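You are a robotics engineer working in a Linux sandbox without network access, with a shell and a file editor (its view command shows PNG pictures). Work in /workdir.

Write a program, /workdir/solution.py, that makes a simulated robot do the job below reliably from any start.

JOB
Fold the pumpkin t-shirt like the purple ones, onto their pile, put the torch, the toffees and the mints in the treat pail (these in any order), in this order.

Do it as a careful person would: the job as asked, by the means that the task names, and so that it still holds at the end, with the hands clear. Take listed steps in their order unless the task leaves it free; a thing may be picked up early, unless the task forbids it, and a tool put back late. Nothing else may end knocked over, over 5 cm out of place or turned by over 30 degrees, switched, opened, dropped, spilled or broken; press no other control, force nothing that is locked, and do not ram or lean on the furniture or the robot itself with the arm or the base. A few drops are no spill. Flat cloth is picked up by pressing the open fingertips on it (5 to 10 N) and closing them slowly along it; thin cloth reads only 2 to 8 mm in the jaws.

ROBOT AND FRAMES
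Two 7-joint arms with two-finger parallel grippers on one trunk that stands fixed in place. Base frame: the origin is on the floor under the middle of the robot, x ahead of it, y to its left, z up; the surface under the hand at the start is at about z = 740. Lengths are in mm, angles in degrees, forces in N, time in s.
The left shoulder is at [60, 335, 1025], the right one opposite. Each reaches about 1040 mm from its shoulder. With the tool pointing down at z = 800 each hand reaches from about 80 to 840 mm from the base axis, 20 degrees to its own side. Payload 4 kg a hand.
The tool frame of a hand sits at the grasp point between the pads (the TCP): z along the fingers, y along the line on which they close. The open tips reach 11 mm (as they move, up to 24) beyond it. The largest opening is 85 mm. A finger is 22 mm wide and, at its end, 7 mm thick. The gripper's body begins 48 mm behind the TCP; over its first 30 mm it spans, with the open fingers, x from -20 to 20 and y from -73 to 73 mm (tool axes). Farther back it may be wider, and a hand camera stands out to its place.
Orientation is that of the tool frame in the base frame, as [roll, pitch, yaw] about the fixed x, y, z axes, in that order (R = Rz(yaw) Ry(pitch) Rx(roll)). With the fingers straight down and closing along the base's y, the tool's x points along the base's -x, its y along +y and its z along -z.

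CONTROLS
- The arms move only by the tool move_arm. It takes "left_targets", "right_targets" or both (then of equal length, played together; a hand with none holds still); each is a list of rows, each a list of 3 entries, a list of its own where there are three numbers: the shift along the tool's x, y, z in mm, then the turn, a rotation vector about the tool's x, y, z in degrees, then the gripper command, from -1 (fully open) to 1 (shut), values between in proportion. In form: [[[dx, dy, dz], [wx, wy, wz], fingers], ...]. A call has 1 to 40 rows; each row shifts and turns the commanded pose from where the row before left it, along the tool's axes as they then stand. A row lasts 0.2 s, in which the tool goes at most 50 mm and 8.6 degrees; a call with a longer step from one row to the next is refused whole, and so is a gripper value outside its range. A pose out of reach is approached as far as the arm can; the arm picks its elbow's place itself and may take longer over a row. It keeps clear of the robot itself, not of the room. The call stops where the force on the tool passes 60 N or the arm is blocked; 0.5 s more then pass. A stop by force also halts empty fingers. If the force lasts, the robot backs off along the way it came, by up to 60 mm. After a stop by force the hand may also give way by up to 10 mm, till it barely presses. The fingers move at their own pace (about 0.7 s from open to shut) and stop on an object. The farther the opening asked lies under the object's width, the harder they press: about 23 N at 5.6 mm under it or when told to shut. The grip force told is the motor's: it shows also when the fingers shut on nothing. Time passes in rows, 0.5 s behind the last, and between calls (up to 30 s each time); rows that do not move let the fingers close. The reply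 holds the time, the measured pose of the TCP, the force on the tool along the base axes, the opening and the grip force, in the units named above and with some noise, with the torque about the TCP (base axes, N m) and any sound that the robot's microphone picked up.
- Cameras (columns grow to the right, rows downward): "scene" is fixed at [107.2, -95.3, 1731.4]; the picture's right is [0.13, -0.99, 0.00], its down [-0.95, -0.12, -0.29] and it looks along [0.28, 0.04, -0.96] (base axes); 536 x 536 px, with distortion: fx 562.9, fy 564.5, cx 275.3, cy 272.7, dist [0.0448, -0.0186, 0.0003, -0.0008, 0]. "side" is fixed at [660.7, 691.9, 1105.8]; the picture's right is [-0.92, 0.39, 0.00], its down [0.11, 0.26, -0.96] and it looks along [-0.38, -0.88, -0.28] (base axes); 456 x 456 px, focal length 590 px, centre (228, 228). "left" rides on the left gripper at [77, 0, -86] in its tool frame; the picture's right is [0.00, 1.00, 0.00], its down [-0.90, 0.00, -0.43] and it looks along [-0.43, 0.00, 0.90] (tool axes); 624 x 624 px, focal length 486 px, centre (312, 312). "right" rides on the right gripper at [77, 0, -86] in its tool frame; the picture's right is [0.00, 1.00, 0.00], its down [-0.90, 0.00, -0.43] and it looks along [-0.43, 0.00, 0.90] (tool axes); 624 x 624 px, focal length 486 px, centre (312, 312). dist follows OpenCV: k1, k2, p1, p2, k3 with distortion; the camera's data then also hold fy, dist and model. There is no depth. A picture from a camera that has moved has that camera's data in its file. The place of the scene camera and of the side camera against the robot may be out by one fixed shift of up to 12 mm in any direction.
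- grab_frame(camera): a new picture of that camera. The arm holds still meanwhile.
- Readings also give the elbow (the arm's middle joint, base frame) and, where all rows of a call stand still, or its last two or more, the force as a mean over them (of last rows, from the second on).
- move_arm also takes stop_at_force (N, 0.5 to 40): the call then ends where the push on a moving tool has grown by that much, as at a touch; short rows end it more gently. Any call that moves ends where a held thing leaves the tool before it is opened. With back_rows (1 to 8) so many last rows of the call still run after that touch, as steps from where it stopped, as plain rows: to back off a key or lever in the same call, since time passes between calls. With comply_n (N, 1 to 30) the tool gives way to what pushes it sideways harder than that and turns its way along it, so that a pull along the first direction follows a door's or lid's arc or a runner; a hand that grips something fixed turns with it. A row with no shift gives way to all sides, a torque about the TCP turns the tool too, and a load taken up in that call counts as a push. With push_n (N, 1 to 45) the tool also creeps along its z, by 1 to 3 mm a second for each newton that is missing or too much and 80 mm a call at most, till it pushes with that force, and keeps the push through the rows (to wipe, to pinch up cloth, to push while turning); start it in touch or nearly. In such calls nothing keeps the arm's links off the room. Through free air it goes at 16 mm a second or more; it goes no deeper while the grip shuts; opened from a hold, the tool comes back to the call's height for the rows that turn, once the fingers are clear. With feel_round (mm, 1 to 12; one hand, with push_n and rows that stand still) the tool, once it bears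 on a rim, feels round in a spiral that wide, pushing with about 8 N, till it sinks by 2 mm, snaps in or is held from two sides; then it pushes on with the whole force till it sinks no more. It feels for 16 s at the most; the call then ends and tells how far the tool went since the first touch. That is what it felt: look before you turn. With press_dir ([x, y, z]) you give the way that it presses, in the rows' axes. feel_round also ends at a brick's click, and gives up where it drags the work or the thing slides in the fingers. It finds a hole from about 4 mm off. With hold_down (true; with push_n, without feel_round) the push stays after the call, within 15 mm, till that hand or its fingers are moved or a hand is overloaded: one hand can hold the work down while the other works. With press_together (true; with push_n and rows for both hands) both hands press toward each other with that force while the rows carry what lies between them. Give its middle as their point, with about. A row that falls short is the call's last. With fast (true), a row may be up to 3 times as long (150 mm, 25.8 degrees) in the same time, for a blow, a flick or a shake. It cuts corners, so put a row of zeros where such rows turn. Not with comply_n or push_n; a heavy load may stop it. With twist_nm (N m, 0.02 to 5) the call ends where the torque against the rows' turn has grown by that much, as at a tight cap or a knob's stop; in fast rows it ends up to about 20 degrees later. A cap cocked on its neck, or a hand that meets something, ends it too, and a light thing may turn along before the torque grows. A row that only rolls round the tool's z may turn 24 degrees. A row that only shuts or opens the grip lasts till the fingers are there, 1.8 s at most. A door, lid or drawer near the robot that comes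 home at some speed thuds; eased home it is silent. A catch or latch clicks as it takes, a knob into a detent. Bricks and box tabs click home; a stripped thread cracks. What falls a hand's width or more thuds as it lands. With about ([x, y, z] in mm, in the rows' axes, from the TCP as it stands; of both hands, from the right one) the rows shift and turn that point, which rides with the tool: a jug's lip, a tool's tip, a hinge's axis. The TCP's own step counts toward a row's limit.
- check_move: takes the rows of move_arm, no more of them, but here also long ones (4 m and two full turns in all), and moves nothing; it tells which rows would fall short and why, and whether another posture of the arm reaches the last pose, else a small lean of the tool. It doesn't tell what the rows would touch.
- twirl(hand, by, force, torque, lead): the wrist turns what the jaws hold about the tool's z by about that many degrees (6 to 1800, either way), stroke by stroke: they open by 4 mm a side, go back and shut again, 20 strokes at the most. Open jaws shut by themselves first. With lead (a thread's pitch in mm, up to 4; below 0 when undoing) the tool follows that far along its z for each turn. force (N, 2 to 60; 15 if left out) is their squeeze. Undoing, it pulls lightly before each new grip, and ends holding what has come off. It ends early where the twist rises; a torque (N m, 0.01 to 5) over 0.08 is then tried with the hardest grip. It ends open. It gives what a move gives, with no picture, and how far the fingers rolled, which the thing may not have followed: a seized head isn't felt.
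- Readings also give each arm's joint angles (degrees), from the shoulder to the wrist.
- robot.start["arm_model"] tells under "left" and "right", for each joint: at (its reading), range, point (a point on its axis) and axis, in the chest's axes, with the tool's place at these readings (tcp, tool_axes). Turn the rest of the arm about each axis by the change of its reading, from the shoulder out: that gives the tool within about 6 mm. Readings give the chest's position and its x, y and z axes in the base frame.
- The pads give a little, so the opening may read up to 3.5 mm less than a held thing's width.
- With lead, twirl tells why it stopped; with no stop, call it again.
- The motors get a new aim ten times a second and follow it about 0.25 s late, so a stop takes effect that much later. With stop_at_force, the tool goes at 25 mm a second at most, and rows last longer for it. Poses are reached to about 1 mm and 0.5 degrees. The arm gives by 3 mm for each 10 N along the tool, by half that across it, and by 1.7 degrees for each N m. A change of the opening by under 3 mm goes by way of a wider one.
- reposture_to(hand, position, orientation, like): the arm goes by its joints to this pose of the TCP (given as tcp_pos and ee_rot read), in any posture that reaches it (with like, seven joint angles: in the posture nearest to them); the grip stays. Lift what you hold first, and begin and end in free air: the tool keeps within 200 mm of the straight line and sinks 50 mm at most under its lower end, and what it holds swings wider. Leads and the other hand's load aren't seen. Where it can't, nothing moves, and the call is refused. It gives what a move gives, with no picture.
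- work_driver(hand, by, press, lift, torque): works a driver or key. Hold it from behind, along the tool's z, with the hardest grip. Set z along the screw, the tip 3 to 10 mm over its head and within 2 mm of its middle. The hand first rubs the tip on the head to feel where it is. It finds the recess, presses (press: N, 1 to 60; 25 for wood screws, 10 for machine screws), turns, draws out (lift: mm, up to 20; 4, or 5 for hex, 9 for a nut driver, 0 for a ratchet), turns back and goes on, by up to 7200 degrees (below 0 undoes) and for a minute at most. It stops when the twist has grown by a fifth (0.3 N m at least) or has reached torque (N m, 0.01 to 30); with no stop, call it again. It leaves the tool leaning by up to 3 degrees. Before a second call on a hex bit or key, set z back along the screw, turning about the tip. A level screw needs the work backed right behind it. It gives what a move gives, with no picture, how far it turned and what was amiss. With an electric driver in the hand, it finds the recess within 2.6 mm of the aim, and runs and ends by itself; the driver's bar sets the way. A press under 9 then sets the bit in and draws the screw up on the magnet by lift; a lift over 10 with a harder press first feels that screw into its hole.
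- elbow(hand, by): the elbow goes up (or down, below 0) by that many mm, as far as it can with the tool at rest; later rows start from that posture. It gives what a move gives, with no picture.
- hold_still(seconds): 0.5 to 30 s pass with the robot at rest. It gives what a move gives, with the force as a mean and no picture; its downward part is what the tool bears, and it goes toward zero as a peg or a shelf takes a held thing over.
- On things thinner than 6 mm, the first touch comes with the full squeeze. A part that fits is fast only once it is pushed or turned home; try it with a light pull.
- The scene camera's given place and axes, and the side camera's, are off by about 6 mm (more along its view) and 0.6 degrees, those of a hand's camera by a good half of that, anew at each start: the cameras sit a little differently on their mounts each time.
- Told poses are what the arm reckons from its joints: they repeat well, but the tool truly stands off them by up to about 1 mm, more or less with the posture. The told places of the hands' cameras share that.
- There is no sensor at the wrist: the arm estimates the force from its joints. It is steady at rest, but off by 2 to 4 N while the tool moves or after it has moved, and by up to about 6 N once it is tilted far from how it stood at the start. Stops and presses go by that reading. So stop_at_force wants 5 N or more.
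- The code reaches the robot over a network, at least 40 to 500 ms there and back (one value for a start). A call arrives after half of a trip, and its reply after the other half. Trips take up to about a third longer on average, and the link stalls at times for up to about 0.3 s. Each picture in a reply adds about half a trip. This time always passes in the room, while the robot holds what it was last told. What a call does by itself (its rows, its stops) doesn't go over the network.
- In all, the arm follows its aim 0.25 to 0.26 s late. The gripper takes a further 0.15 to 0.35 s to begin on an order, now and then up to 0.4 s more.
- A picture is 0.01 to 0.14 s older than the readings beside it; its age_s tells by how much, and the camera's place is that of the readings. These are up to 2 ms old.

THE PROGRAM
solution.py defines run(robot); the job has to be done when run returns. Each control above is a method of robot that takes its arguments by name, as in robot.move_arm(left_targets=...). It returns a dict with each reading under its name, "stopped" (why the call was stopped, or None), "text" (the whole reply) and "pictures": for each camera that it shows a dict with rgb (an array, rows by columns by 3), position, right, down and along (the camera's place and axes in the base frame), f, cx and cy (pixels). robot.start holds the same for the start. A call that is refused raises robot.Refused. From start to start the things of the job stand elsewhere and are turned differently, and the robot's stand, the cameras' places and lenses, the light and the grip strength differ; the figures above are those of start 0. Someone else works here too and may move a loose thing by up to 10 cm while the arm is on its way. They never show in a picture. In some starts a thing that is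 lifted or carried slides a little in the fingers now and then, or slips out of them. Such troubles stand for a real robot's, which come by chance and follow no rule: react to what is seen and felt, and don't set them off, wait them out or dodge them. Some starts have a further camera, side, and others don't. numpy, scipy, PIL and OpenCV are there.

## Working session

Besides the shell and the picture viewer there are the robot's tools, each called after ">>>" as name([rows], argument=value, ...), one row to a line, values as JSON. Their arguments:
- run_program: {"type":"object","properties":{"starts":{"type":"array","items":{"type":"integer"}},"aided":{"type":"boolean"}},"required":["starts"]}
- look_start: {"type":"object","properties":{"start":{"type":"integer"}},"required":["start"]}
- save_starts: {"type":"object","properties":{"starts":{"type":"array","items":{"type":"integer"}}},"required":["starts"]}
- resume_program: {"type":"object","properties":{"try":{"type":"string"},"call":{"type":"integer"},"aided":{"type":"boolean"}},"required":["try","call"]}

Start 0 reads:
clock: 0.0
left_tcp_pos: [417.6, 191.9, 1090.2]
left_ee_rot: [180.0, 0.1, 180.0]
left_wrist_force: [0.0, 0.0, 0.0]
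left_ft_torque: [0.0, 0.0, 0.0]
left_finger_gap: 85.1
left_grasp_force: 0.0
left_joint angles: [-3.4, 11.8, -30.4, 86.8, 6.0, 82.9, 152.7]
left_elbow: [142.9, 341.0, 1437.1]
right_tcp_pos: [496.4, -221.2, 1055.6]
right_ee_rot: [-180.0, 0.0, -180.0]
right_wrist_force: [0.0, 0.0, 0.0]
right_ft_torque: [0.0, 0.0, 0.0]
right_finger_gap: 85.1
right_grasp_force: 0.1
right_joint angles: [-20.6, 29.3, -57.3, 79.5, 24.4, 84.2, 144.4]
right_elbow: [245.0, -409.1, 1394.0]
chest position: [0.1, -0.0, 1024.9]
chest axes: [[1.0, 0.0, 0.0], [0.0, 1.0, 0.0], [0.0, 0.0, 1.0]]
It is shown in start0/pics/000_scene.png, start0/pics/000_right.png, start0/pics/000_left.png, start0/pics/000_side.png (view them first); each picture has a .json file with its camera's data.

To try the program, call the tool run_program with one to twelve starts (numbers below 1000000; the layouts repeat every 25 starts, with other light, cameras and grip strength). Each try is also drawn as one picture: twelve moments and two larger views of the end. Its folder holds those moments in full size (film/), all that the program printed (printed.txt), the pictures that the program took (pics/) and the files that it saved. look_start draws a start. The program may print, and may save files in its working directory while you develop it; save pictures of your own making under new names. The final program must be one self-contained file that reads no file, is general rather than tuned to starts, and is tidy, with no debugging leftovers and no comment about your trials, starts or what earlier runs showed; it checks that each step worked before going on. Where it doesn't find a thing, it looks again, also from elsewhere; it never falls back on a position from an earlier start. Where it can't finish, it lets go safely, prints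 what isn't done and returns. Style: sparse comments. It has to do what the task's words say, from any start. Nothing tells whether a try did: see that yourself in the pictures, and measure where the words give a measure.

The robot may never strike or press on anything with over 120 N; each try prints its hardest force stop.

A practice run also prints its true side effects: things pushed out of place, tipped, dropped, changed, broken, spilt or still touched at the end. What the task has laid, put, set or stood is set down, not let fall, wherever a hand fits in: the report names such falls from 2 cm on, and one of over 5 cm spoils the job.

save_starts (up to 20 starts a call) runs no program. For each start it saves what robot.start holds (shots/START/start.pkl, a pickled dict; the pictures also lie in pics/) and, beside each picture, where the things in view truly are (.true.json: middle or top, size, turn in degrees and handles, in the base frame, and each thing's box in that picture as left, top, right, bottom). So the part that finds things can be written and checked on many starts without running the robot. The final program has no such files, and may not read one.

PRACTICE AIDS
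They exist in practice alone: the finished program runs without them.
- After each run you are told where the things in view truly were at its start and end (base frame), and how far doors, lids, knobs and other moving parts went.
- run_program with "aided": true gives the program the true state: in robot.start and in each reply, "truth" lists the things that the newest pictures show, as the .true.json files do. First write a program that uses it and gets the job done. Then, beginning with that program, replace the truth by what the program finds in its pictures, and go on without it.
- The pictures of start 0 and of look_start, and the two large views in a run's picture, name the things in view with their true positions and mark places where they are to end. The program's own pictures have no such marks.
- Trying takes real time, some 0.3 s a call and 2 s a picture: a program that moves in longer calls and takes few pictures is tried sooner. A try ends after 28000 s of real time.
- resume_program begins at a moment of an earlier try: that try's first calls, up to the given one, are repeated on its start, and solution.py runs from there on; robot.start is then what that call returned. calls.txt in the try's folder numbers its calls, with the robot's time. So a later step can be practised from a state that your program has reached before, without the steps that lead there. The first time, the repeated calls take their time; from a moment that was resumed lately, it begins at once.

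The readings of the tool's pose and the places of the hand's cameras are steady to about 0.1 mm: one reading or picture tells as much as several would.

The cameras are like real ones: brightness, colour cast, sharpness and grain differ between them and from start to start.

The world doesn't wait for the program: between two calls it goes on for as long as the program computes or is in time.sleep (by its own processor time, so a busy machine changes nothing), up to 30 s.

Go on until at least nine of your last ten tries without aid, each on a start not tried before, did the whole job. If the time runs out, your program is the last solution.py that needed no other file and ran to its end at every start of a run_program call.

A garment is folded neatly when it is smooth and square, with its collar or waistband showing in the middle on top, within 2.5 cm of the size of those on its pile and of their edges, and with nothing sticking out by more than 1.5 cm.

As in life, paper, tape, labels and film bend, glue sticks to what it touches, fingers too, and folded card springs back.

```bash
cd /workdir; ls -laR . | head -60; cat start0/pics/*.json | head -150; nproc; free -g; python3 -V; pip list 2>/dev/null
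```

```text
.:
total 16
drwxr-xr-x  4 agent agent 4096 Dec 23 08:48 .
drwxr-xr-x 22 root  root  4096 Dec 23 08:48 ..
drwxr-xr-x  2 agent agent 4096 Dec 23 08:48 pics
drwxr-xr-x  3 agent agent 4096 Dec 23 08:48 start0

./pics:
total 8
drwxr-xr-x 2 agent agent 4096 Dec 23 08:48 .
drwxr-xr-x 4 agent agent 4096 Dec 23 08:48 ..

./start0:
total 12
drwxr-xr-x 3 agent agent 4096 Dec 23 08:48 .
drwxr-xr-x 4 agent agent 4096 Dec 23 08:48 ..
drwxr-xr-x 2 agent agent 4096 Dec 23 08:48 pics

./start0/pics:
total 1672
drwxr-xr-x 2 agent agent   4096 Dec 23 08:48 .
drwxr-xr-x 3 agent agent   4096 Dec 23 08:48 ..
-rw-r--r-- 1 agent agent    195 Jan  1  1970 000_left.json
-rw-r--r-- 1 agent agent 510404 Jan  1  1970 000_left.png
-rw-r--r-- 1 agent agent    193 Jan  1  1970 000_right.json
-rw-r--r-- 1 agent agent 546611 Jan  1  1970 000_right.png
-rw-r--r-- 1 agent agent    273 Jan  1  1970 000_scene.json
-rw-r--r-- 1 agent agent 351250 Jan  1  1970 000_scene.png
-rw-r--r-- 1 agent agent    195 Jan  1  1970 000_side.json
-rw-r--r-- 1 agent agent 274418 Jan  1  1970 000_side.png
{"position": [341.4, 192.5, 1176.7], "right": [-0.0007, 1.0, -0.0011], "down": [0.9021, 0.0011, 0.4316], "along": [0.4316, -0.0007, -0.9021], "f": 486.1, "cx": 312.0, "cy": 312.0, "age_s": 0.123}{"position": [419.9, -221.1, 1142.0], "right": [-0.0009, 1.0, 0.0002], "down": [0.9029, 0.0007, 0.4301], "along": [0.4301, 0.0005, -0.9029], "f": 486.1, "cx": 312.0, "cy": 312.0, "age_s": 0.11}{"position": [107.2, -95.3, 1731.4], "right": [0.1271, -0.9919, 0.0], "down": [-0.9502, -0.1218, -0.2868], "along": [0.2845, 0.0365, -0.958], "f": 562.9, "cx": 275.3, "cy": 272.7, "fy": 564.5, "dist": [0.0448, -0.0186, 0.0003, -0.0008, 0], "model": "radial", "age_s": 0.13}{"position": [660.7, 691.9, 1105.8], "right": [-0.9198, 0.3924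, 0.0], "down": [0.1097, 0.2571, -0.9601], "along": [-0.3768, -0.8831, -0.2795], "f": 590.0, "cx": 228.0, "cy": 228.0, "age_s": 0.11}2
               total        used        free      shared  buff/cache   available
Mem:               3           0           3           0           0           3
Swap:              0           0           0
Python 3.13.15
```

View /workdir/start0/pics/000_scene.png

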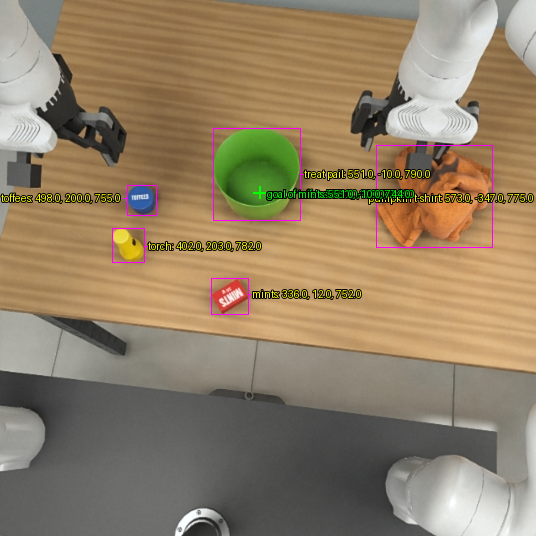

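View /workdir/start0/pics/000_right.png

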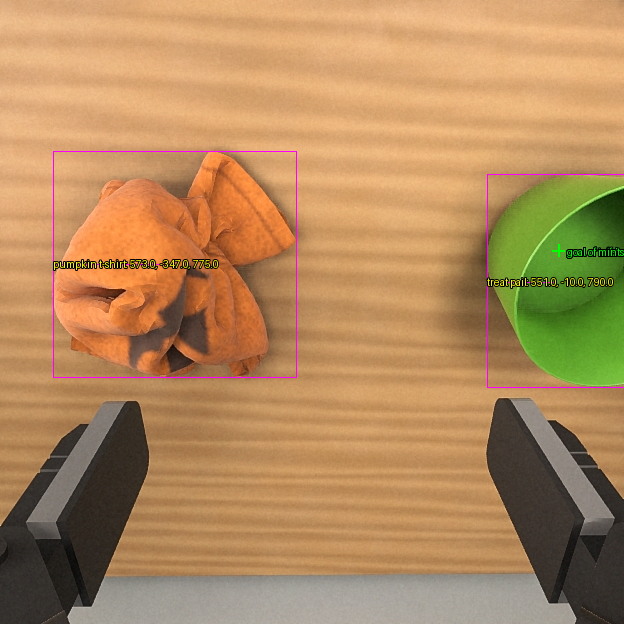

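View /workdir/start0/pics/000_left.png

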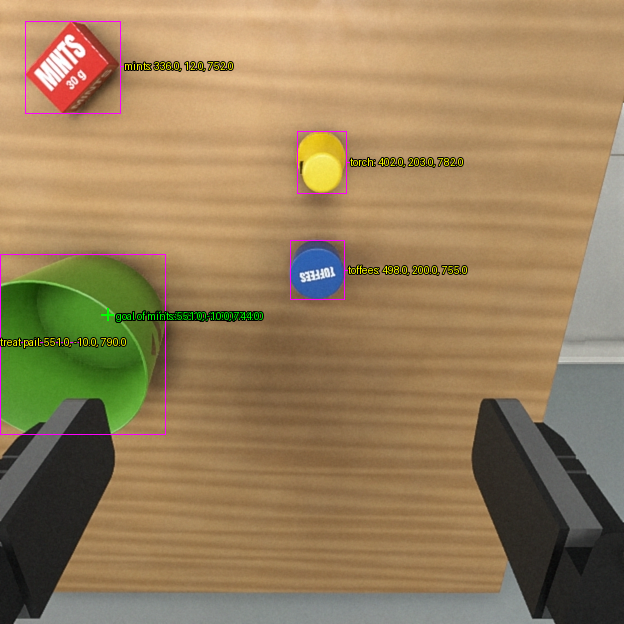

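View /workdir/start0/pics/000_side.png

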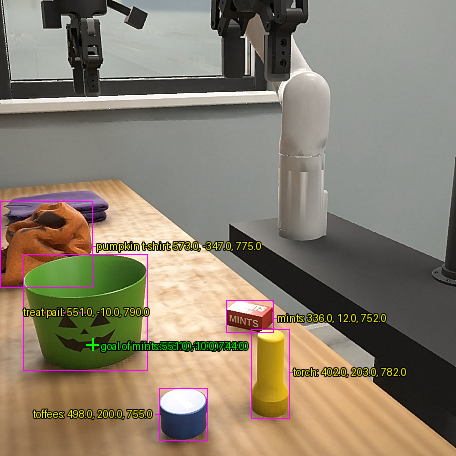

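>>> save_starts(starts=[0,1,2,3,4,5,6,7,8,9,10,11,12])

```text
shots/0: start.pkl, pics/000_scene.true.json, pics/000_right.true.json, pics/000_left.true.json, pics/000_side.true.json
shots/1: start.pkl, pics/000_scene.true.json, pics/000_right.true.json, pics/000_left.true.json, pics/000_side.true.json
shots/2: start.pkl, pics/000_scene.true.json, pics/000_right.true.json, pics/000_left.true.json, pics/000_side.true.json
shots/3: start.pkl, pics/000_scene.true.json, pics/000_right.true.json, pics/000_left.true.json, pics/000_side.true.json
shots/4: start.pkl, pics/000_scene.true.json, pics/000_right.true.json, pics/000_left.true.json, pics/000_side.true.json
shots/5: start.pkl, pics/000_scene.true.json, pics/000_right.true.json, pics/000_left.true.json, pics/000_side.true.json
shots/6: start.pkl, pics/000_scene.true.json, pics/000_right.true.json, pics/000_left.true.json, pics/000_side.true.json
shots/7: start.pkl, pics/000_scene.true.json, pics/000_right.true.json, pics/000_left.true.json, pics/000_side.true.json
shots/8: start.pkl, pics/000_scene.true.json, pics/000_right.true.json, pics/000_left.true.json, pics/000_side.true.json
shots/9: start.pkl, pics/000_scene.true.json, pics/000_right.true.json, pics/000_left.true.json, pics/000_side.true.json
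shots/10: start.pkl, pics/000_scene.true.json, pics/000_right.true.json, pics/000_left.true.json, pics/000_side.true.json
shots/11: start.pkl, pics/000_scene.true.json, pics/000_right.true.json, pics/000_left.true.json, pics/000_side.true.json
shots/12: start.pkl, pics/000_scene.true.json, pics/000_right.true.json, pics/000_left.true.json, pics/000_side.true.json
```

>>> look_start(start=1)

```text
clock: 0.0
left_tcp_pos: [420.9, 185.1, 1096.3]
left_ee_rot: [-180.0, 0.0, -180.0]
left_wrist_force: [0.0, 0.0, 0.0]
left_ft_torque: [0.0, 0.0, 0.0]
left_finger_gap: 85.1
left_grasp_force: 0.0
left_joint angles: [-1.1, 12.5, -29.1, 84.8, 6.1, 84.3, 152.0]
left_elbow: [148.0, 338.0, 1436.1]
right_tcp_pos: [495.2, -224.4, 1042.2]
right_ee_rot: [180.0, 0.1, -180.0]
right_wrist_force: [0.0, 0.0, 0.0]
right_ft_torque: [0.0, 0.0, 0.0]
right_finger_gap: 85.1
right_grasp_force: 0.0
right_joint angles: [-23.8, 31.8, -63.0, 81.8, 28.3, 83.3, 141.1]
right_elbow: [255.0, -426.1, 1385.1]
chest position: [0.0, -0.2, 1024.8]
chest axes: [[1.0, 0.0004, 0.0], [-0.0004, 1.0, 0.0], [0.0, 0.0, 1.0]]
pictures: runs/002_start1/pics/000_scene.png, runs/002_start1/pics/000_right.png, runs/002_start1/pics/000_left.png, runs/002_start1/pics/000_side.png
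```

>>> save_starts(starts=[13,14,15,16,17,18,19,20,21,22,23,24])

```text
shots/13: start.pkl, pics/000_scene.true.json, pics/000_right.true.json, pics/000_left.true.json, pics/000_side.true.json
shots/14: start.pkl, pics/000_scene.true.json, pics/000_right.true.json, pics/000_left.true.json, pics/000_side.true.json
shots/15: start.pkl, pics/000_scene.true.json, pics/000_right.true.json, pics/000_left.true.json, pics/000_side.true.json
shots/16: start.pkl, pics/000_scene.true.json, pics/000_right.true.json, pics/000_left.true.json, pics/000_side.true.json
shots/17: start.pkl, pics/000_scene.true.json, pics/000_right.true.json, pics/000_left.true.json, pics/000_side.true.json
shots/18: start.pkl, pics/000_scene.true.json, pics/000_right.true.json, pics/000_left.true.json, pics/000_side.true.json
shots/19: start.pkl, pics/000_scene.true.json, pics/000_right.true.json, pics/000_left.true.json, pics/000_side.true.json
shots/20: start.pkl, pics/000_scene.true.json, pics/000_right.true.json, pics/000_left.true.json, pics/000_side.true.json
shots/21: start.pkl, pics/000_scene.true.json, pics/000_right.true.json, pics/000_left.true.json, pics/000_side.true.json
shots/22: start.pkl, pics/000_scene.true.json, pics/000_right.true.json, pics/000_left.true.json, pics/000_side.true.json
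shots/23: start.pkl, pics/000_scene.true.json, pics/000_right.true.json, pics/000_left.true.json, pics/000_side.true.json
shots/24: start.pkl, pics/000_scene.true.json, pics/000_right.true.json, pics/000_left.true.json, pics/000_side.true.json
```

```bash
cd /workdir; cat shots/0/pics/000_scene.true.json; echo; cat shots/0/pics/000_side.true.json; echo; python3 -c "
import pickle
d=pickle.load(open('shots/0/start.pkl','rb'))
for k,v in d.items():
    if k=='pictures':
        for c,p in v.items(): print(c,{a:(b if a!='rgb' else b.shape) for a,b in p.items()})
    else: print(k,v)
"; python3 -c "
import numpy,scipy,cv2,PIL;print(numpy.__version__,scipy.__version__,cv2.__version__,PIL.__version__)"; python3 -c "import importlib.metadata as m; print([d.name for d in m.distributions()])"; which gcc g++ cc clang
```

```text
{"time_s": 0.0, "things": [{"name": "pumpkin t-shirt", "centre": [573.0, -347.0, 775.0], "corners": [[490.0, -381.0, 742.0], [639.0, -442.0, 751.0], [669.0, -286.0, 741.0], [515.0, -248.0, 745.0]], "top_z": 858.0, "own_corners": [[528.0, -357.0, 743.0], [569.0, -359.0, 741.0], [626.0, -414.0, 741.0], [543.0, -247.0, 741.0]], "lies_open": 0.21, "neck": [625.0, -328.0, 746.0], "box": [376, 145, 492, 247]}, {"name": "torch", "centre": [402.0, 203.0, 782.0], "size": [40.0, 40.0, 85.0], "yaw": 5.0, "tilt": 0, "foot_top_z": [740.0, 825.0], "box": [112, 228, 144, 262]}, {"name": "treat pail", "top": [551.0, -10.0, 744.0], "size": [89.0, 89.0], "yaw": 165.0}, {"name": "toffees", "centre": [498.0, 200.0, 755.0], "size": [48.0, 48.0, 30.0], "yaw": -78.0, "tilt": 0, "foot_top_z": [740.0, 770.0], "box": [127, 185, 156, 215]}, {"name": "mints", "centre": [336.0, 12.0, 752.0], "size": [55.0, 36.0, 24.0], "yaw": 129.0, "tilt": 0, "foot_top_z": [740.0, 764.0], "box": [211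, 278, 248, 314]}, {"name": "treat pail", "centre": [551.0, -10.0, 790.0], "size": [150.0, 146.0, 100.0], "yaw": 165.0, "tilt": 0, "foot_top_z": [740.0, 840.0], "box": [213, 128, 300, 220]}]}
{"time_s": 0.0, "things": [{"name": "pumpkin t-shirt", "centre": [573.0, -347.0, 775.0], "corners": [[490.0, -381.0, 742.0], [639.0, -442.0, 751.0], [669.0, -286.0, 741.0], [515.0, -248.0, 745.0]], "top_z": 858.0, "own_corners": [[528.0, -357.0, 743.0], [569.0, -359.0, 741.0], [626.0, -414.0, 741.0], [543.0, -247.0, 741.0]], "lies_open": 0.21, "neck": [625.0, -328.0, 746.0], "box": [0, 201, 92, 287]}, {"name": "torch", "centre": [402.0, 203.0, 782.0], "size": [40.0, 40.0, 85.0], "yaw": 5.0, "tilt": 0, "foot_top_z": [740.0, 825.0], "box": [251, 329, 289, 418]}, {"name": "treat pail", "top": [551.0, -10.0, 744.0], "size": [89.0, 89.0], "yaw": 165.0}, {"name": "toffees", "centre": [498.0, 200.0, 755.0], "size": [48.0, 48.0, 30.0], "yaw": -78.0, "tilt": 0, "foot_top_z": [740.0, 770.0], "box": [159, 388, 207, 440]}, {"name": "mints", "centre": [336.0, 12.0, 752.0], "size": [55.0, 36.0, 24.0], "yaw": 129.0, "tilt": 0, "foot_top_z": [740.0, 764.0], "box": [226, 300, 273, 332]}, {"name": "treat pail", "centre": [551.0, -10.0, 790.0], "size": [150.0, 146.0, 100.0], "yaw": 165.0, "tilt": 0, "foot_top_z": [740.0, 840.0], "box": [23, 254, 147, 370]}]}
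stopped None
text clock: 0.0
left_tcp_pos: [417.6, 191.9, 1090.2]
left_ee_rot: [180.0, 0.1, 180.0]
left_wrist_force: [0.0, 0.0, 0.0]
left_ft_torque: [0.0, 0.0, 0.0]
left_finger_gap: 85.1
left_grasp_force: 0.0
left_joint angles: [-3.4, 11.8, -30.4, 86.8, 6.0, 82.9, 152.7]
left_elbow: [142.9, 341.0, 1437.1]
right_tcp_pos: [496.4, -221.2, 1055.6]
right_ee_rot: [-180.0, 0.0, -180.0]
right_wrist_force: [0.0, 0.0, 0.0]
right_ft_torque: [0.0, 0.0, 0.0]
right_finger_gap: 85.1
right_grasp_force: 0.1
right_joint angles: [-20.6, 29.3, -57.3, 79.5, 24.4, 84.2, 144.4]
right_elbow: [245.0, -409.1, 1394.0]
chest position: [0.1, -0.0, 1024.9]
chest axes: [[1.0, 0.0, 0.0], [0.0, 1.0, 0.0], [0.0, 0.0, 1.0]]
clock 0.0
left_tcp_pos [417.6, 191.9, 1090.2]
left_ee_rot [180.0, 0.1, 180.0]
left_wrist_force [0.0, 0.0, 0.0]
left_ft_torque [0.0, 0.0, 0.0]
left_finger_gap 85.1
left_grasp_force 0.0
left_joint angles [-3.4, 11.8, -30.4, 86.8, 6.0, 82.9, 152.7]
left_elbow [142.9, 341.0, 1437.1]
right_tcp_pos [496.4, -221.2, 1055.6]
right_ee_rot [-180.0, 0.0, -180.0]
right_wrist_force [0.0, 0.0, 0.0]
right_ft_torque [0.0, 0.0, 0.0]
right_finger_gap 85.1
right_grasp_force 0.1
right_joint angles [-20.6, 29.3, -57.3, 79.5, 24.4, 84.2, 144.4]
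right_elbow [245.0, -409.1, 1394.0]
chest position [0.1, -0.0, 1024.9]
chest axes [[1.0, 0.0, 0.0], [0.0, 1.0, 0.0], [0.0, 0.0, 1.0]]
scene {'position': array([ 107.2,  -95.3, 1731.4]), 'right': array([ 0.1271, -0.9919,  0.    ]), 'down': array([-0.9502, -0.1218, -0.2868]), 'along': array([ 0.2845,  0.0365, -0.958 ]), 'f': 562.9, 'cx': 275.3, 'cy': 272.7, 'fy': 564.5, 'dist': array([ 0.0448, -0.0186,  0.0003, -0.0008,  0.    ]), 'model': 'radial', 'age_s': 0.13, 'rgb': (536, 536, 3)}
right {'position': array([ 419.9, -221.1, 1142. ]), 'right': array([-9.e-04,  1.e+00,  2.e-04]), 'down': array([9.029e-01, 7.000e-04, 4.301e-01]), 'along': array([ 4.301e-01,  5.000e-04, -9.029e-01]), 'f': 486.1, 'cx': 312.0, 'cy': 312.0, 'age_s': 0.11, 'rgb': (624, 624, 3)}
left {'position': array([ 341.4,  192.5, 1176.7]), 'right': array([-7.0e-04,  1.0e+00, -1.1e-03]), 'down': array([0.9021, 0.0011, 0.4316]), 'along': array([ 4.316e-01, -7.000e-04, -9.021e-01]), 'f': 486.1, 'cx': 312.0, 'cy': 312.0, 'age_s': 0.123, 'rgb': (624, 624, 3)}
side {'position': array([ 660.7,  691.9, 1105.8]), 'right': array([-0.9198,  0.3924,  0.    ]), 'down': array([ 0.1097,  0.2571, -0.9601]), 'along': array([-0.3768, -0.8831, -0.2795]), 'f': 590.0, 'cx': 228.0, 'cy': 228.0, 'age_s': 0.11, 'rgb': (456, 456, 3)}
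arm_model {'left': {'at': [-3.38, 11.85, -30.45, 86.76, 6.03, 82.92, 152.74], 'range': [[-175.0, 175.0], [-126.0, 126.0], [-175.0, 175.0], [2.0, 145.0], [-175.0, 175.0], [-117.0, 117.0], [-175.0, 175.0]], 'point': [[60.0, 330.0, -128.4], [59.7, 335.4, 0.0], [102.4, 344.3, 205.9], [142.7, 341.2, 412.5], [323.8, 240.7, 387.8], [417.2, 192.4, 375.0], [417.4, 192.1, 207.5]], 'axis': [[0.0, 0.0, -1.0], [-0.059, 0.9983, 0.0], [0.205, 0.0121, 0.9787], [0.4442, 0.8899, -0.104], [0.8824, -0.4546, -0.1214], [0.4581, 0.8889, 0.0002], [0.0017, -0.0007, -1.0]], 'slides': [False, False, False, False, False, False, False], 'tcp': [417.6, 192.0, 65.5], 'tool_axes': [[-1.0, -0.0001, -0.0017], [-0.0001, 1.0, -0.0007], [0.0017, -0.0007, -1.0]]}, 'right': {'at': [-20.6, 29.31, -57.26, 79.47, 24.41, 84.19, 144.39], 'range': [[-175.0, 175.0], [-126.0, 126.0], [-175.0, 175.0], [2.0, 145.0], [-175.0, 175.0], [-117.0, 117.0], [-175.0, 175.0]], 'point': [[60.0, -330.0, -128.4], [58.1, -335.0, 0.0], [152.3, -377.2, 183.5], [245.5, -408.6, 369.5], [410.9, -282.9, 351.1], [496.5, -221.4, 340.4], [496.3, -221.2, 173.0]], 'axis': [[0.0, 0.0, 1.0], [0.3519, 0.9361, 0.0], [-0.4582, 0.1722, -0.872], [-0.4963, 0.7644, 0.4117], [-0.8087, -0.5794, 0.1009], [-0.5824, 0.8129, 0.0006], [0.0001, -0.0006, 1.0]], 'slides': [False, False, False, False, False, False, False], 'tcp': [496.3, -221.1, 30.9], 'tool_axes': [[-1.0, -0.0002, 0.0001], [-0.0002, 1.0, 0.0006], [-0.0001, 0.0006, -1.0]]}}
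2.3.5 1.16.1 4.12.0 12.3.0
['opencv-python-headless', 'PyOpenGL', 'scipy', 'pillow', 'fsspec', 'numpy', 'absl-py', 'glfw', 'mujoco', 'etils', 'typing_extensions', 'importlib_resources', 'zipp']which: no gcc in (/usr/local/sbin:/usr/local/bin:/usr/sbin:/usr/bin:/sbin:/bin)
which: no g++ in (/usr/local/sbin:/usr/local/bin:/usr/sbin:/usr/bin:/sbin:/bin)
which: no cc in (/usr/local/sbin:/usr/local/bin:/usr/sbin:/usr/bin:/sbin:/bin)
which: no clang in (/usr/local/sbin:/usr/local/bin:/usr/sbin:/usr/bin:/sbin:/bin)
```

```bash
cd /workdir; mkdir -p dev viz; cat > dev/mont.py <<'E'
import cv2, numpy as np
def mont(ims, cols, size=None, labels=None):
    out=[]
    for i,im in enumerate(ims):
        if isinstance(im,str): im=cv2.imread(im)
        if im is None: im=np.zeros((10,10,3),np.uint8)
        if im.ndim==2: im=cv2.cvtColor(im,cv2.COLOR_GRAY2BGR)
        if size: im=cv2.resize(im,size if isinstance(size,tuple) else (size,size),interpolation=cv2.INTER_AREA)
        im=im.copy()
        if labels: cv2.putText(im,str(labels[i]),(4,16),cv2.FONT_HERSHEY_SIMPLEX,0.55,(0,0,0),3); cv2.putText(im,str(labels[i]),(4,16),cv2.FONT_HERSHEY_SIMPLEX,0.55,(255,255,255),1)
        out.append(im)
    while len(out)%cols: out.append(np.zeros_like(out[0]))
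    return np.vstack([np.hstack(out[i:i+cols]) for i in range(0,len(out),cols)])
E
cd /workdir; python3 -c "
import sys; sys.path.insert(0,'dev')
from mont import *
import json,pickle
cv2.imwrite('viz/scenes.png',mont([f'shots/{i}/pics/000_scene.png' for i in range(25)],5,380,list(range(25))))
for i in range(25):
    th={}
    d=pickle.load(open(f'shots/{i}/start.pkl','rb'))
    for c in d['pictures']:
        for t in json.load(open(f'shots/{i}/pics/000_{c}.true.json'))['things']:
            if 'centre' in t: th[t['name']]=t
    print(i,list(d['pictures']), d['pictures']['scene']['position'], d['pictures']['scene']['rgb'].shape, round(d['pictures']['scene']['f']), d['pictures']['left']['rgb'].shape)
    for n,t in th.items(): print('    ',n,t['centre'],t.get('size'),t.get('yaw'),t.get('tilt'),t.get('lies_open'),t.get('top_z'))
" > viz/info.txt; head -70 viz/info.txt
```

```text
0 ['scene', 'right', 'left', 'side'] [ 107.2  -95.3 1731.4] (536, 536, 3) 563 (624, 624, 3)
     pumpkin t-shirt [573.0, -347.0, 775.0] None None None 0.21 858.0
     torch [402.0, 203.0, 782.0] [40.0, 40.0, 85.0] 5.0 0 None None
     toffees [498.0, 200.0, 755.0] [48.0, 48.0, 30.0] -78.0 0 None None
     mints [336.0, 12.0, 752.0] [55.0, 36.0, 24.0] 129.0 0 None None
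     treat pail [551.0, -10.0, 790.0] [150.0, 146.0, 100.0] 165.0 0 None None
1 ['scene', 'right', 'left', 'side'] [ 546.4 -114.  1694.7] (536, 536, 3) 553 (624, 624, 3)
     pumpkin t-shirt [569.0, -141.0, 775.0] None None None 0.21 858.0
     torch [417.0, 285.0, 782.0] [40.0, 40.0, 85.0] -63.0 0 None None
     toffees [424.0, -3.0, 755.0] [48.0, 48.0, 30.0] 31.0 0 None None
     mints [440.0, 135.0, 752.0] [55.0, 36.0, 24.0] 91.0 0 None None
     treat pail [701.0, 123.0, 790.0] [150.0, 146.0, 100.0] -81.0 0 None None
2 ['scene', 'right', 'left', 'side'] [ 523.3 -235.5 1696.1] (536, 536, 3) 567 (624, 624, 3)
     pumpkin t-shirt [625.0, -214.0, 775.0] None None None 0.21 858.0
     torch [572.0, 39.0, 782.0] [40.0, 40.0, 85.0] 42.0 0 None None
     toffees [543.0, 297.0, 755.0] [48.0, 48.0, 30.0] -171.0 0 None None
     mints [639.0, 216.0, 752.0] [55.0, 36.0, 24.0] -67.0 0 None None
     treat pail [716.0, 56.0, 790.0] [150.0, 146.0, 100.0] -118.0 0 None None
3 ['scene', 'right', 'left', 'side'] [ 489.   220.6 1757.9] (536, 536, 3) 517 (624, 624, 3)
     pumpkin t-shirt [605.0, 165.0, 775.0] None None None 0.21 858.0
     torch [495.0, 284.0, 782.0] [40.0, 40.0, 85.0] 105.0 0 None None
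     toffees [436.0, 688.0, 755.0] [48.0, 48.0, 30.0] 118.0 0 None None
     mints [516.0, 381.0, 752.0] [55.0, 36.0, 24.0] -92.0 0 None None
     treat pail [700.0, 426.0, 790.0] [150.0, 146.0, 100.0] -107.0 0 None None
4 ['scene', 'right', 'left', 'side'] [ 444.7  -40.1 1725.8] (536, 536, 3) 469 (624, 624, 3)
     pumpkin t-shirt [671.0, -103.0, 775.0] None None None 0.2 858.0
     torch [504.0, 169.0, 782.0] [40.0, 40.0, 85.0] -8.0 0 None None
     toffees [606.0, 313.0, 755.0] [48.0, 48.0, 30.0] 124.0 0 None None
     mints [464.0, 253.0, 752.0] [55.0, 36.0, 24.0] 56.0 0 None None
     treat pail [663.0, 135.0, 790.0] [150.0, 146.0, 100.0] 25.0 0 None None
5 ['scene', 'right', 'left', 'side'] [ 714.7  114.1 1704.7] (536, 536, 3) 444 (624, 624, 3)
     pumpkin t-shirt [728.0, -419.0, 775.0] None None None 0.21 858.0
     torch [489.0, -286.0, 782.0] [40.0, 40.0, 85.0] -123.0 0 None None
     toffees [541.0, 82.0, 755.0] [48.0, 48.0, 30.0] -176.0 0 None None
     mints [504.0, -146.0, 752.0] [55.0, 36.0, 24.0] 150.0 0 None None
     treat pail [694.0, -152.0, 790.0] [150.0, 146.0, 100.0] -92.0 0 None None
6 ['scene', 'right', 'left', 'side'] [ 753.8  381.4 1726. ] (536, 536, 3) 531 (624, 624, 3)
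     pumpkin t-shirt [561.0, 68.0, 775.0] None None None 0.21 858.0
     torch [564.0, 581.0, 782.0] [40.0, 40.0, 85.0] 26.0 0 None None
     toffees [520.0, 297.0, 755.0] [48.0, 48.0, 30.0] -96.0 0 None None
     mints [473.0, 512.0, 752.0] [55.0, 36.0, 24.0] -8.0 0 None None
     treat pail [722.0, 448.0, 790.0] [150.0, 146.0, 100.0] -107.0 0 None None
7 ['scene', 'right', 'left', 'side'] [ 262.2 -150.2 1683.3] (536, 536, 3) 549 (624, 624, 3)
     pumpkin t-shirt [547.0, -256.0, 775.0] None None None 0.2 858.0
     torch [328.0, 178.0, 782.0] [40.0, 40.0, 85.0] 152.0 0 None None
     toffees [431.0, 145.0, 755.0] [48.0, 48.0, 30.0] 169.0 0 None None
     mints [520.0, 10.0, 752.0] [55.0, 36.0, 24.0] 24.0 0 None None
     treat pail [628.0, 197.0, 790.0] [150.0, 146.0, 100.0] -98.0 0 None None
8 ['scene', 'right', 'left', 'side'] [ 518.5 -170.9 2004.1] (536, 536, 3) 723 (624, 624, 3)
     pumpkin t-shirt [503.0, -121.0, 775.0] None None None 0.21 858.0
     torch [258.0, 202.0, 782.0] [40.0, 40.0, 85.0] 54.0 0 None None
     toffees [423.0, 314.0, 755.0] [48.0, 48.0, 30.0] 164.0 0 None None
     mints [354.0, 158.0, 752.0] [55.0, 36.0, 24.0] -36.0 0 None None
     treat pail [575.0, 238.0, 790.0] [150.0, 146.0, 100.0] -56.0 0 None None
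9 ['scene', 'right', 'left', 'side'] [ 420.6   79.7 1720.8] (536, 536, 3) 432 (624, 624, 3)
     pumpkin t-shirt [607.0, -246.0, 775.0] None None None 0.2 858.0
     torch [438.0, 146.0, 782.0] [40.0, 40.0, 85.0] -3.0 0 None None
     toffees [471.0, 284.0, 755.0] [48.0, 48.0, 30.0] 118.0 0 None None
     mints [474.0, -47.0, 752.0] [55.0, 36.0, 24.0] -127.0 0 None None
     treat pail [689.0, 166.0, 790.0] [150.0, 146.0, 100.0] -126.0 0 None None
10 ['scene', 'right', 'left', 'side'] [ 166.1 -142.1 1704. ] (536, 536, 3) 465 (624, 624, 3)
     pumpkin t-shirt [495.0, -272.0, 775.0] None None None 0.2 858.0
     torch [430.0, 91.0, 782.0] [40.0, 40.0, 85.0] -24.0 0 None None
     toffees [335.0, 144.0, 755.0] [48.0, 48.0, 30.0] 133.0 0 None None
     mints [431.0, 10.0, 752.0] [55.0, 36.0, 24.0] 124.0 0 None None
     treat pail [594.0, 55.0, 790.0] [150.0, 146.0, 100.0] -111.0 0 None None
11 ['scene', 'right', 'left', 'side'] [ 598.2 -167.3 1640.2] (536, 536, 3) 623 (624, 624, 3)
     pumpkin t-shirt [474.0, -386.0, 775.0] None None None 0.21 858.0
     torch [362.0, 15.0, 782.0] [40.0, 40.0, 85.0] -15.0 0 None None
     toffees [521.0, -9.0, 755.0] [48.0, 48.0, 30.0] 25.0 0 None None
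```

View /workdir/viz/scenes.png

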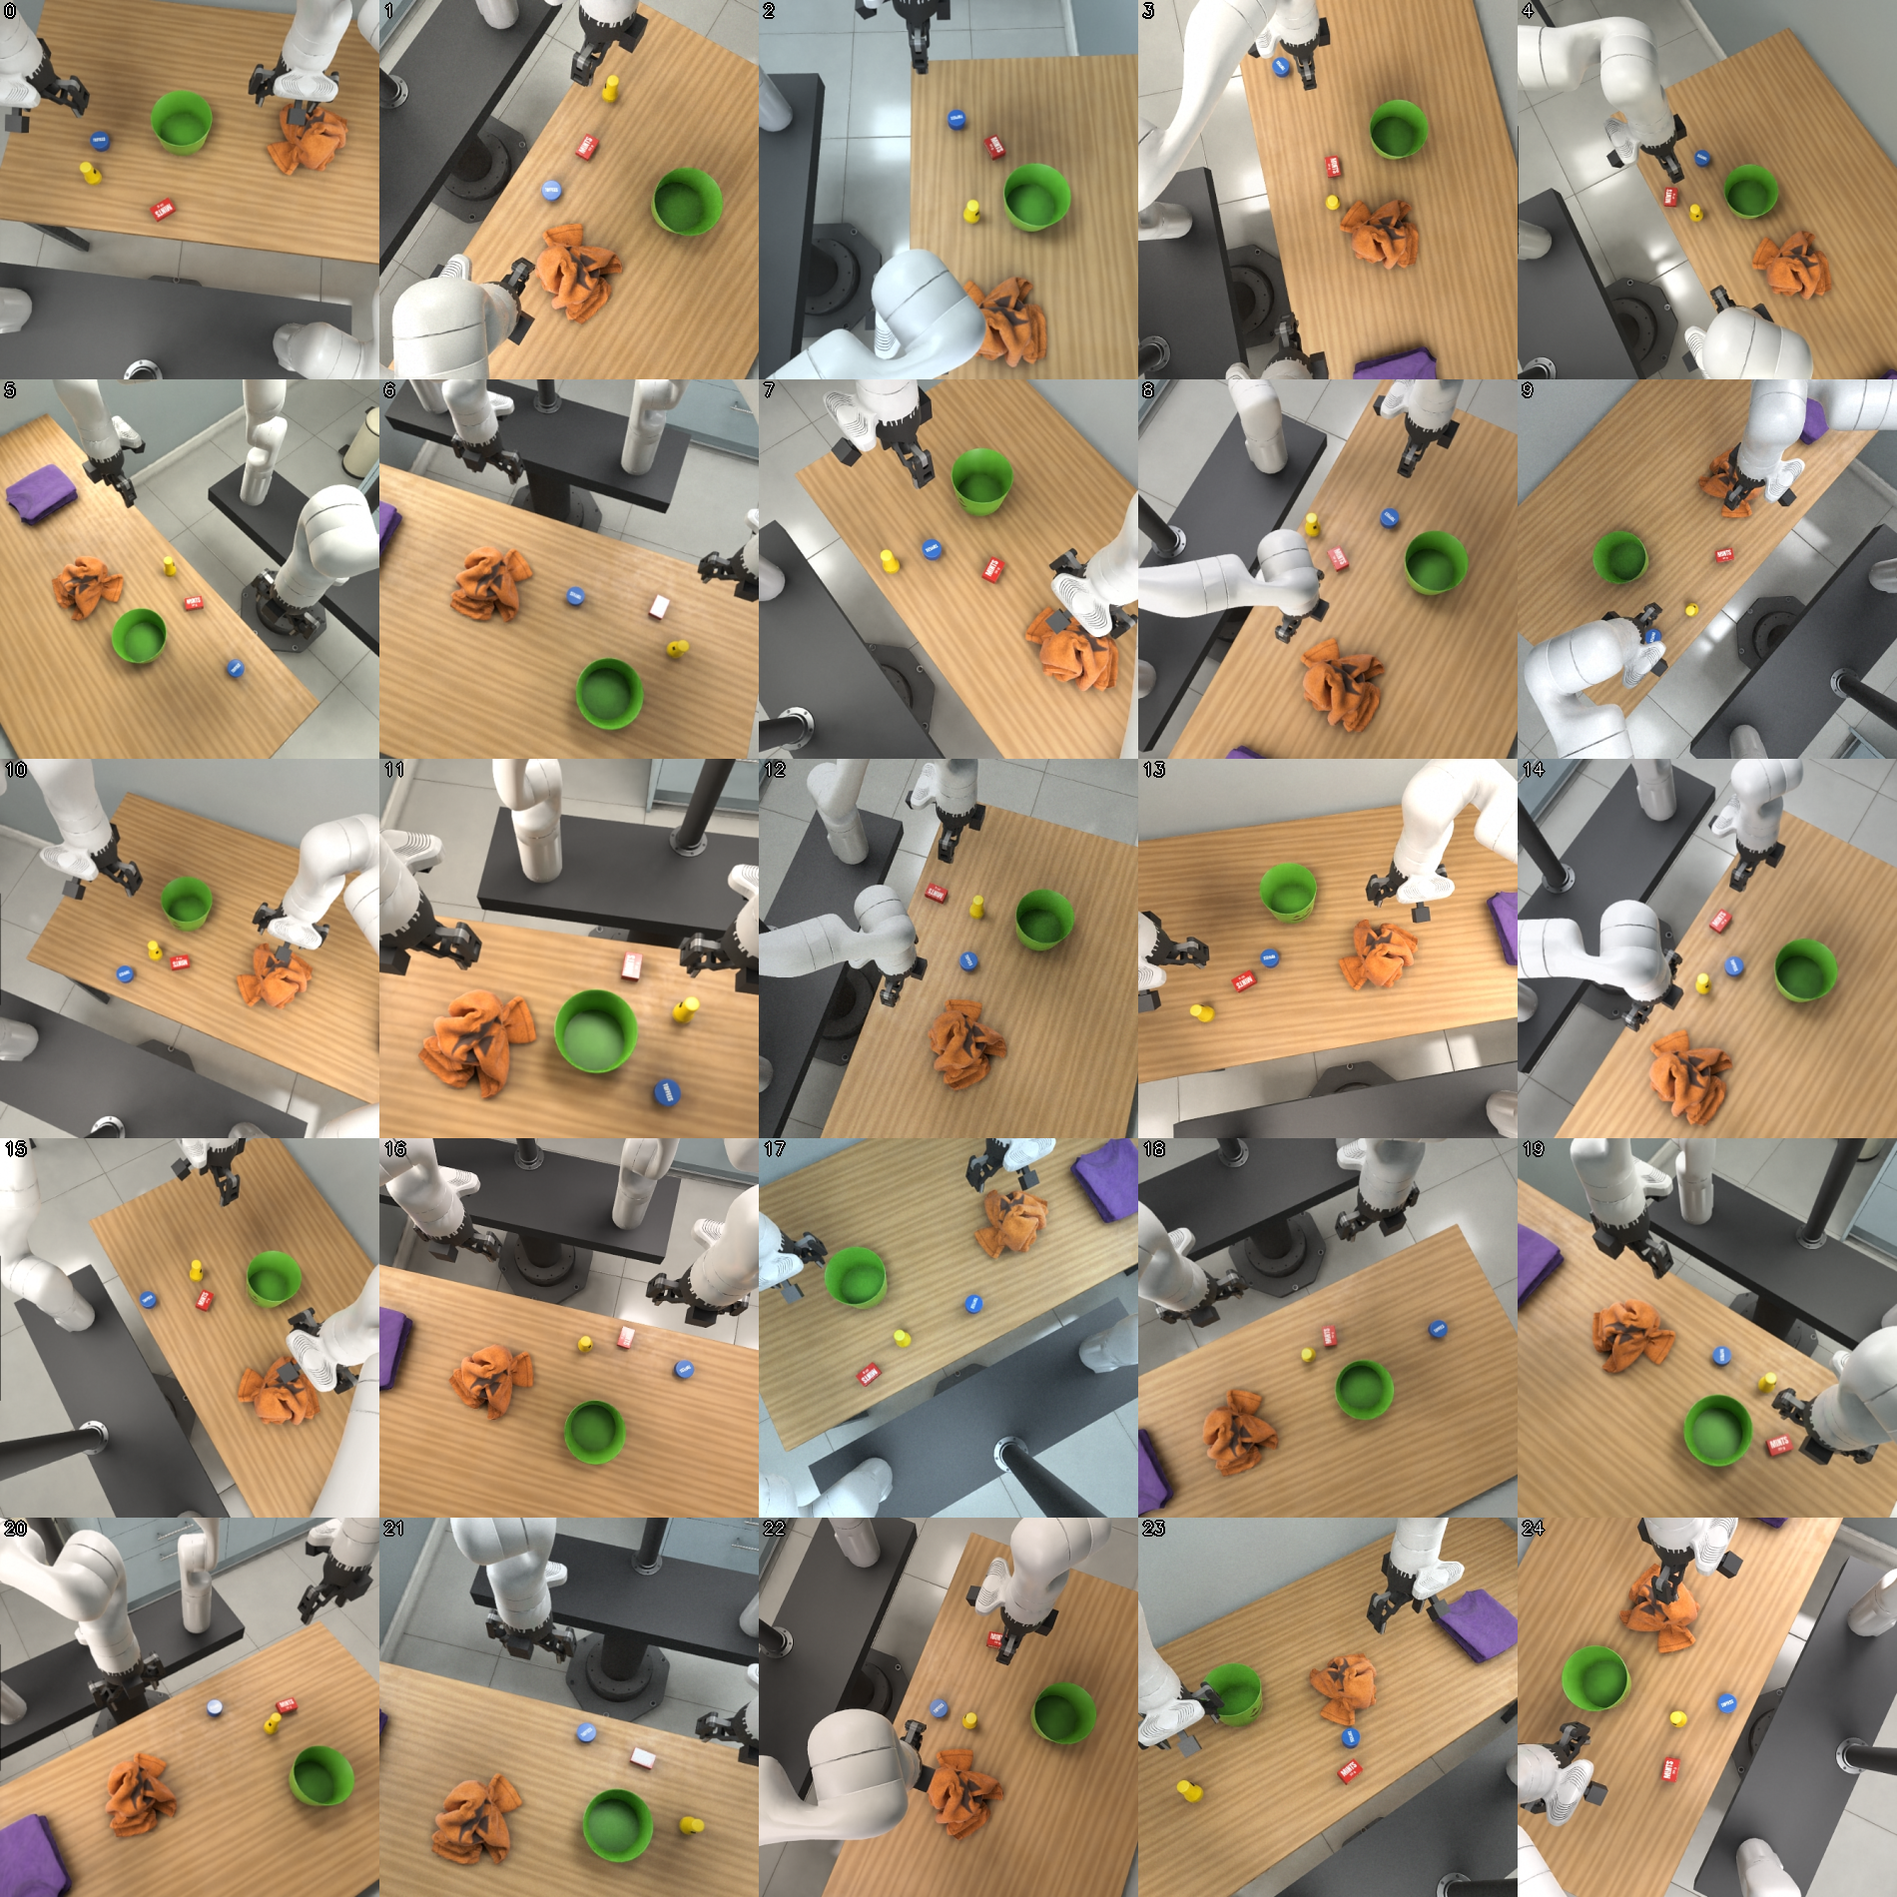

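```bash
cd /workdir; python3 -c "
import json,pickle,numpy as np
for i in range(25):
    th={}
    d=pickle.load(open(f'shots/{i}/start.pkl','rb'))
    for c in d['pictures']:
        for t in json.load(open(f'shots/{i}/pics/000_{c}.true.json'))['things']:
            if 'centre' in t: th[t['name']]=t
    s=th['pumpkin t-shirt']; c=np.array(s['centre'])
    print(i,len(d['pictures']),c[:2],(np.array(s['own_corners'])-c)[:,:2].astype(int).tolist(),(np.array(s['neck'])-c)[:2], 'pail',th['treat pail']['centre'][:2], [ (n,t['centre'][:2]) for n,t in th.items() if n not in ('pumpkin t-shirt','treat pail')])
"
python3 -c "
import sys; sys.path.insert(0,'dev')
from mont import *
cv2.imwrite('viz/m.png',mont([f'shots/{i}/pics/000_right.png' for i in range(25)],5,380,list(range(25))))"
```

```text
0 4 [ 573. -347.] [[-45, -10], [-4, -12], [53, -67], [-30, 100]] [52. 19.] pail [551.0, -10.0] [('torch', [402.0, 203.0]), ('toffees', [498.0, 200.0]), ('mints', [336.0, 12.0])]
1 4 [ 569. -141.] [[-44, -14], [-3, -13], [59, -62], [-39, 97]] [49. 24.] pail [701.0, 123.0] [('torch', [417.0, 285.0]), ('toffees', [424.0, -3.0]), ('mints', [440.0, 135.0])]
2 4 [ 625. -214.] [[-39, -23], [1, -13], [71, -48], [-58, 86]] [44. 34.] pail [716.0, 56.0] [('torch', [572.0, 39.0]), ('toffees', [543.0, 297.0]), ('mints', [639.0, 216.0])]
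3 4 [605. 165.] [[-44, -12], [-3, -13], [56, -65], [-34, 99]] [51. 22.] pail [700.0, 426.0] [('torch', [495.0, 284.0]), ('toffees', [436.0, 688.0]), ('mints', [516.0, 381.0])]
4 4 [ 671. -103.] [[-46, -6], [-5, -13], [46, -72], [-21, 102]] [53. 14.] pail [663.0, 135.0] [('torch', [504.0, 169.0]), ('toffees', [606.0, 313.0]), ('mints', [464.0, 253.0])]
5 4 [ 728. -419.] [[-44, -14], [-3, -13], [59, -62], [-39, 97]] [50. 24.] pail [694.0, -152.0] [('torch', [489.0, -286.0]), ('toffees', [541.0, 82.0]), ('mints', [504.0, -146.0])]
6 4 [561.  68.] [[-40, -22], [0, -13], [69, -50], [-56, 88]] [44. 33.] pail [722.0, 448.0] [('torch', [564.0, 581.0]), ('toffees', [520.0, 297.0]), ('mints', [473.0, 512.0])]
7 4 [ 547. -256.] [[-44, 12], [-9, -9], [16, -84], [19, 103]] [55. -6.] pail [628.0, 197.0] [('torch', [328.0, 178.0]), ('toffees', [431.0, 145.0]), ('mints', [520.0, 10.0])]
8 4 [ 503. -121.] [[-39, -24], [1, -14], [71, -48], [-59, 85]] [44. 34.] pail [575.0, 238.0] [('torch', [258.0, 202.0]), ('toffees', [423.0, 314.0]), ('mints', [354.0, 158.0])]
9 4 [ 607. -246.] [[-44, -13], [-3, -13], [57, -63], [-37, 98]] [50. 23.] pail [689.0, 166.0] [('torch', [438.0, 146.0]), ('toffees', [471.0, 284.0]), ('mints', [474.0, -47.0])]
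10 4 [ 495. -272.] [[-44, -12], [-3, -13], [56, -65], [-34, 99]] [51. 22.] pail [594.0, 55.0] [('torch', [430.0, 91.0]), ('toffees', [335.0, 144.0]), ('mints', [431.0, 10.0])]
11 4 [ 474. -386.] [[-46, -3], [-6, -12], [41, -75], [-14, 103]] [54. 11.] pail [441.0, -157.0] [('torch', [362.0, 15.0]), ('toffees', [521.0, -9.0]), ('mints', [280.0, -99.0])]
12 4 [ 525. -101.] [[-44, 11], [-9, -10], [18, -84], [18, 103]] [55. -5.] pail [632.0, 262.0] [('torch', [456.0, 258.0]), ('toffees', [478.0, 109.0]), ('mints', [333.0, 272.0])]
13 4 [ 490. -112.] [[-46, 6], [-8, -10], [27, -81], [6, 105]] [55.  1.] pail [687.0, 107.0] [('torch', [410.0, 369.0]), ('toffees', [530.0, 187.0]), ('mints', [479.0, 263.0])]
14 4 [ 518. -270.] [[-40, -22], [0, -13], [70, -48], [-58, 87]] [44. 34.] pail [636.0, 90.0] [('torch', [435.0, -54.0]), ('toffees', [477.0, 26.0]), ('mints', [385.0, 116.0])]
15 4 [ 447. -162.] [[-44, -12], [-3, -13], [56, -65], [-34, 98]] [51. 22.] pail [590.0, 123.0] [('torch', [426.0, 267.0]), ('toffees', [259.0, 266.0]), ('mints', [405.0, 182.0])]
16 4 [609.  61.] [[-46, 3], [-7, -11], [31, -79], [0, 105]] [55.  4.] pail [679.0, 364.0] [('torch', [466.0, 293.0]), ('toffees', [471.0, 569.0]), ('mints', [422.0, 399.0])]
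17 4 [ 483. -316.] [[-44, 14], [-9, -9], [12, -85], [25, 101]] [55. -9.] pail [516.0, 137.0] [('torch', [334.0, 109.0]), ('toffees', [328.0, -103.0]), ('mints', [294.0, 229.0])]Traceback (most recent call last):
  File "<string>", line 10, in <module>
    print(i,len(d['pictures']),c[:2],(np.array(s['own_corners'])-c)[:,:2].astype(int).tolist(),(np.array(s['neck'])-c)[:2], 'pail',th['treat pail']['centre'][:2], [ (n,t['centre'][:2]) for n,t in th.items() if n not in ('pumpkin t-shirt','treat pail')])
                                                                                                                                   ~~^^^^^^^^^^^^^^
KeyError: 'treat pail'
```

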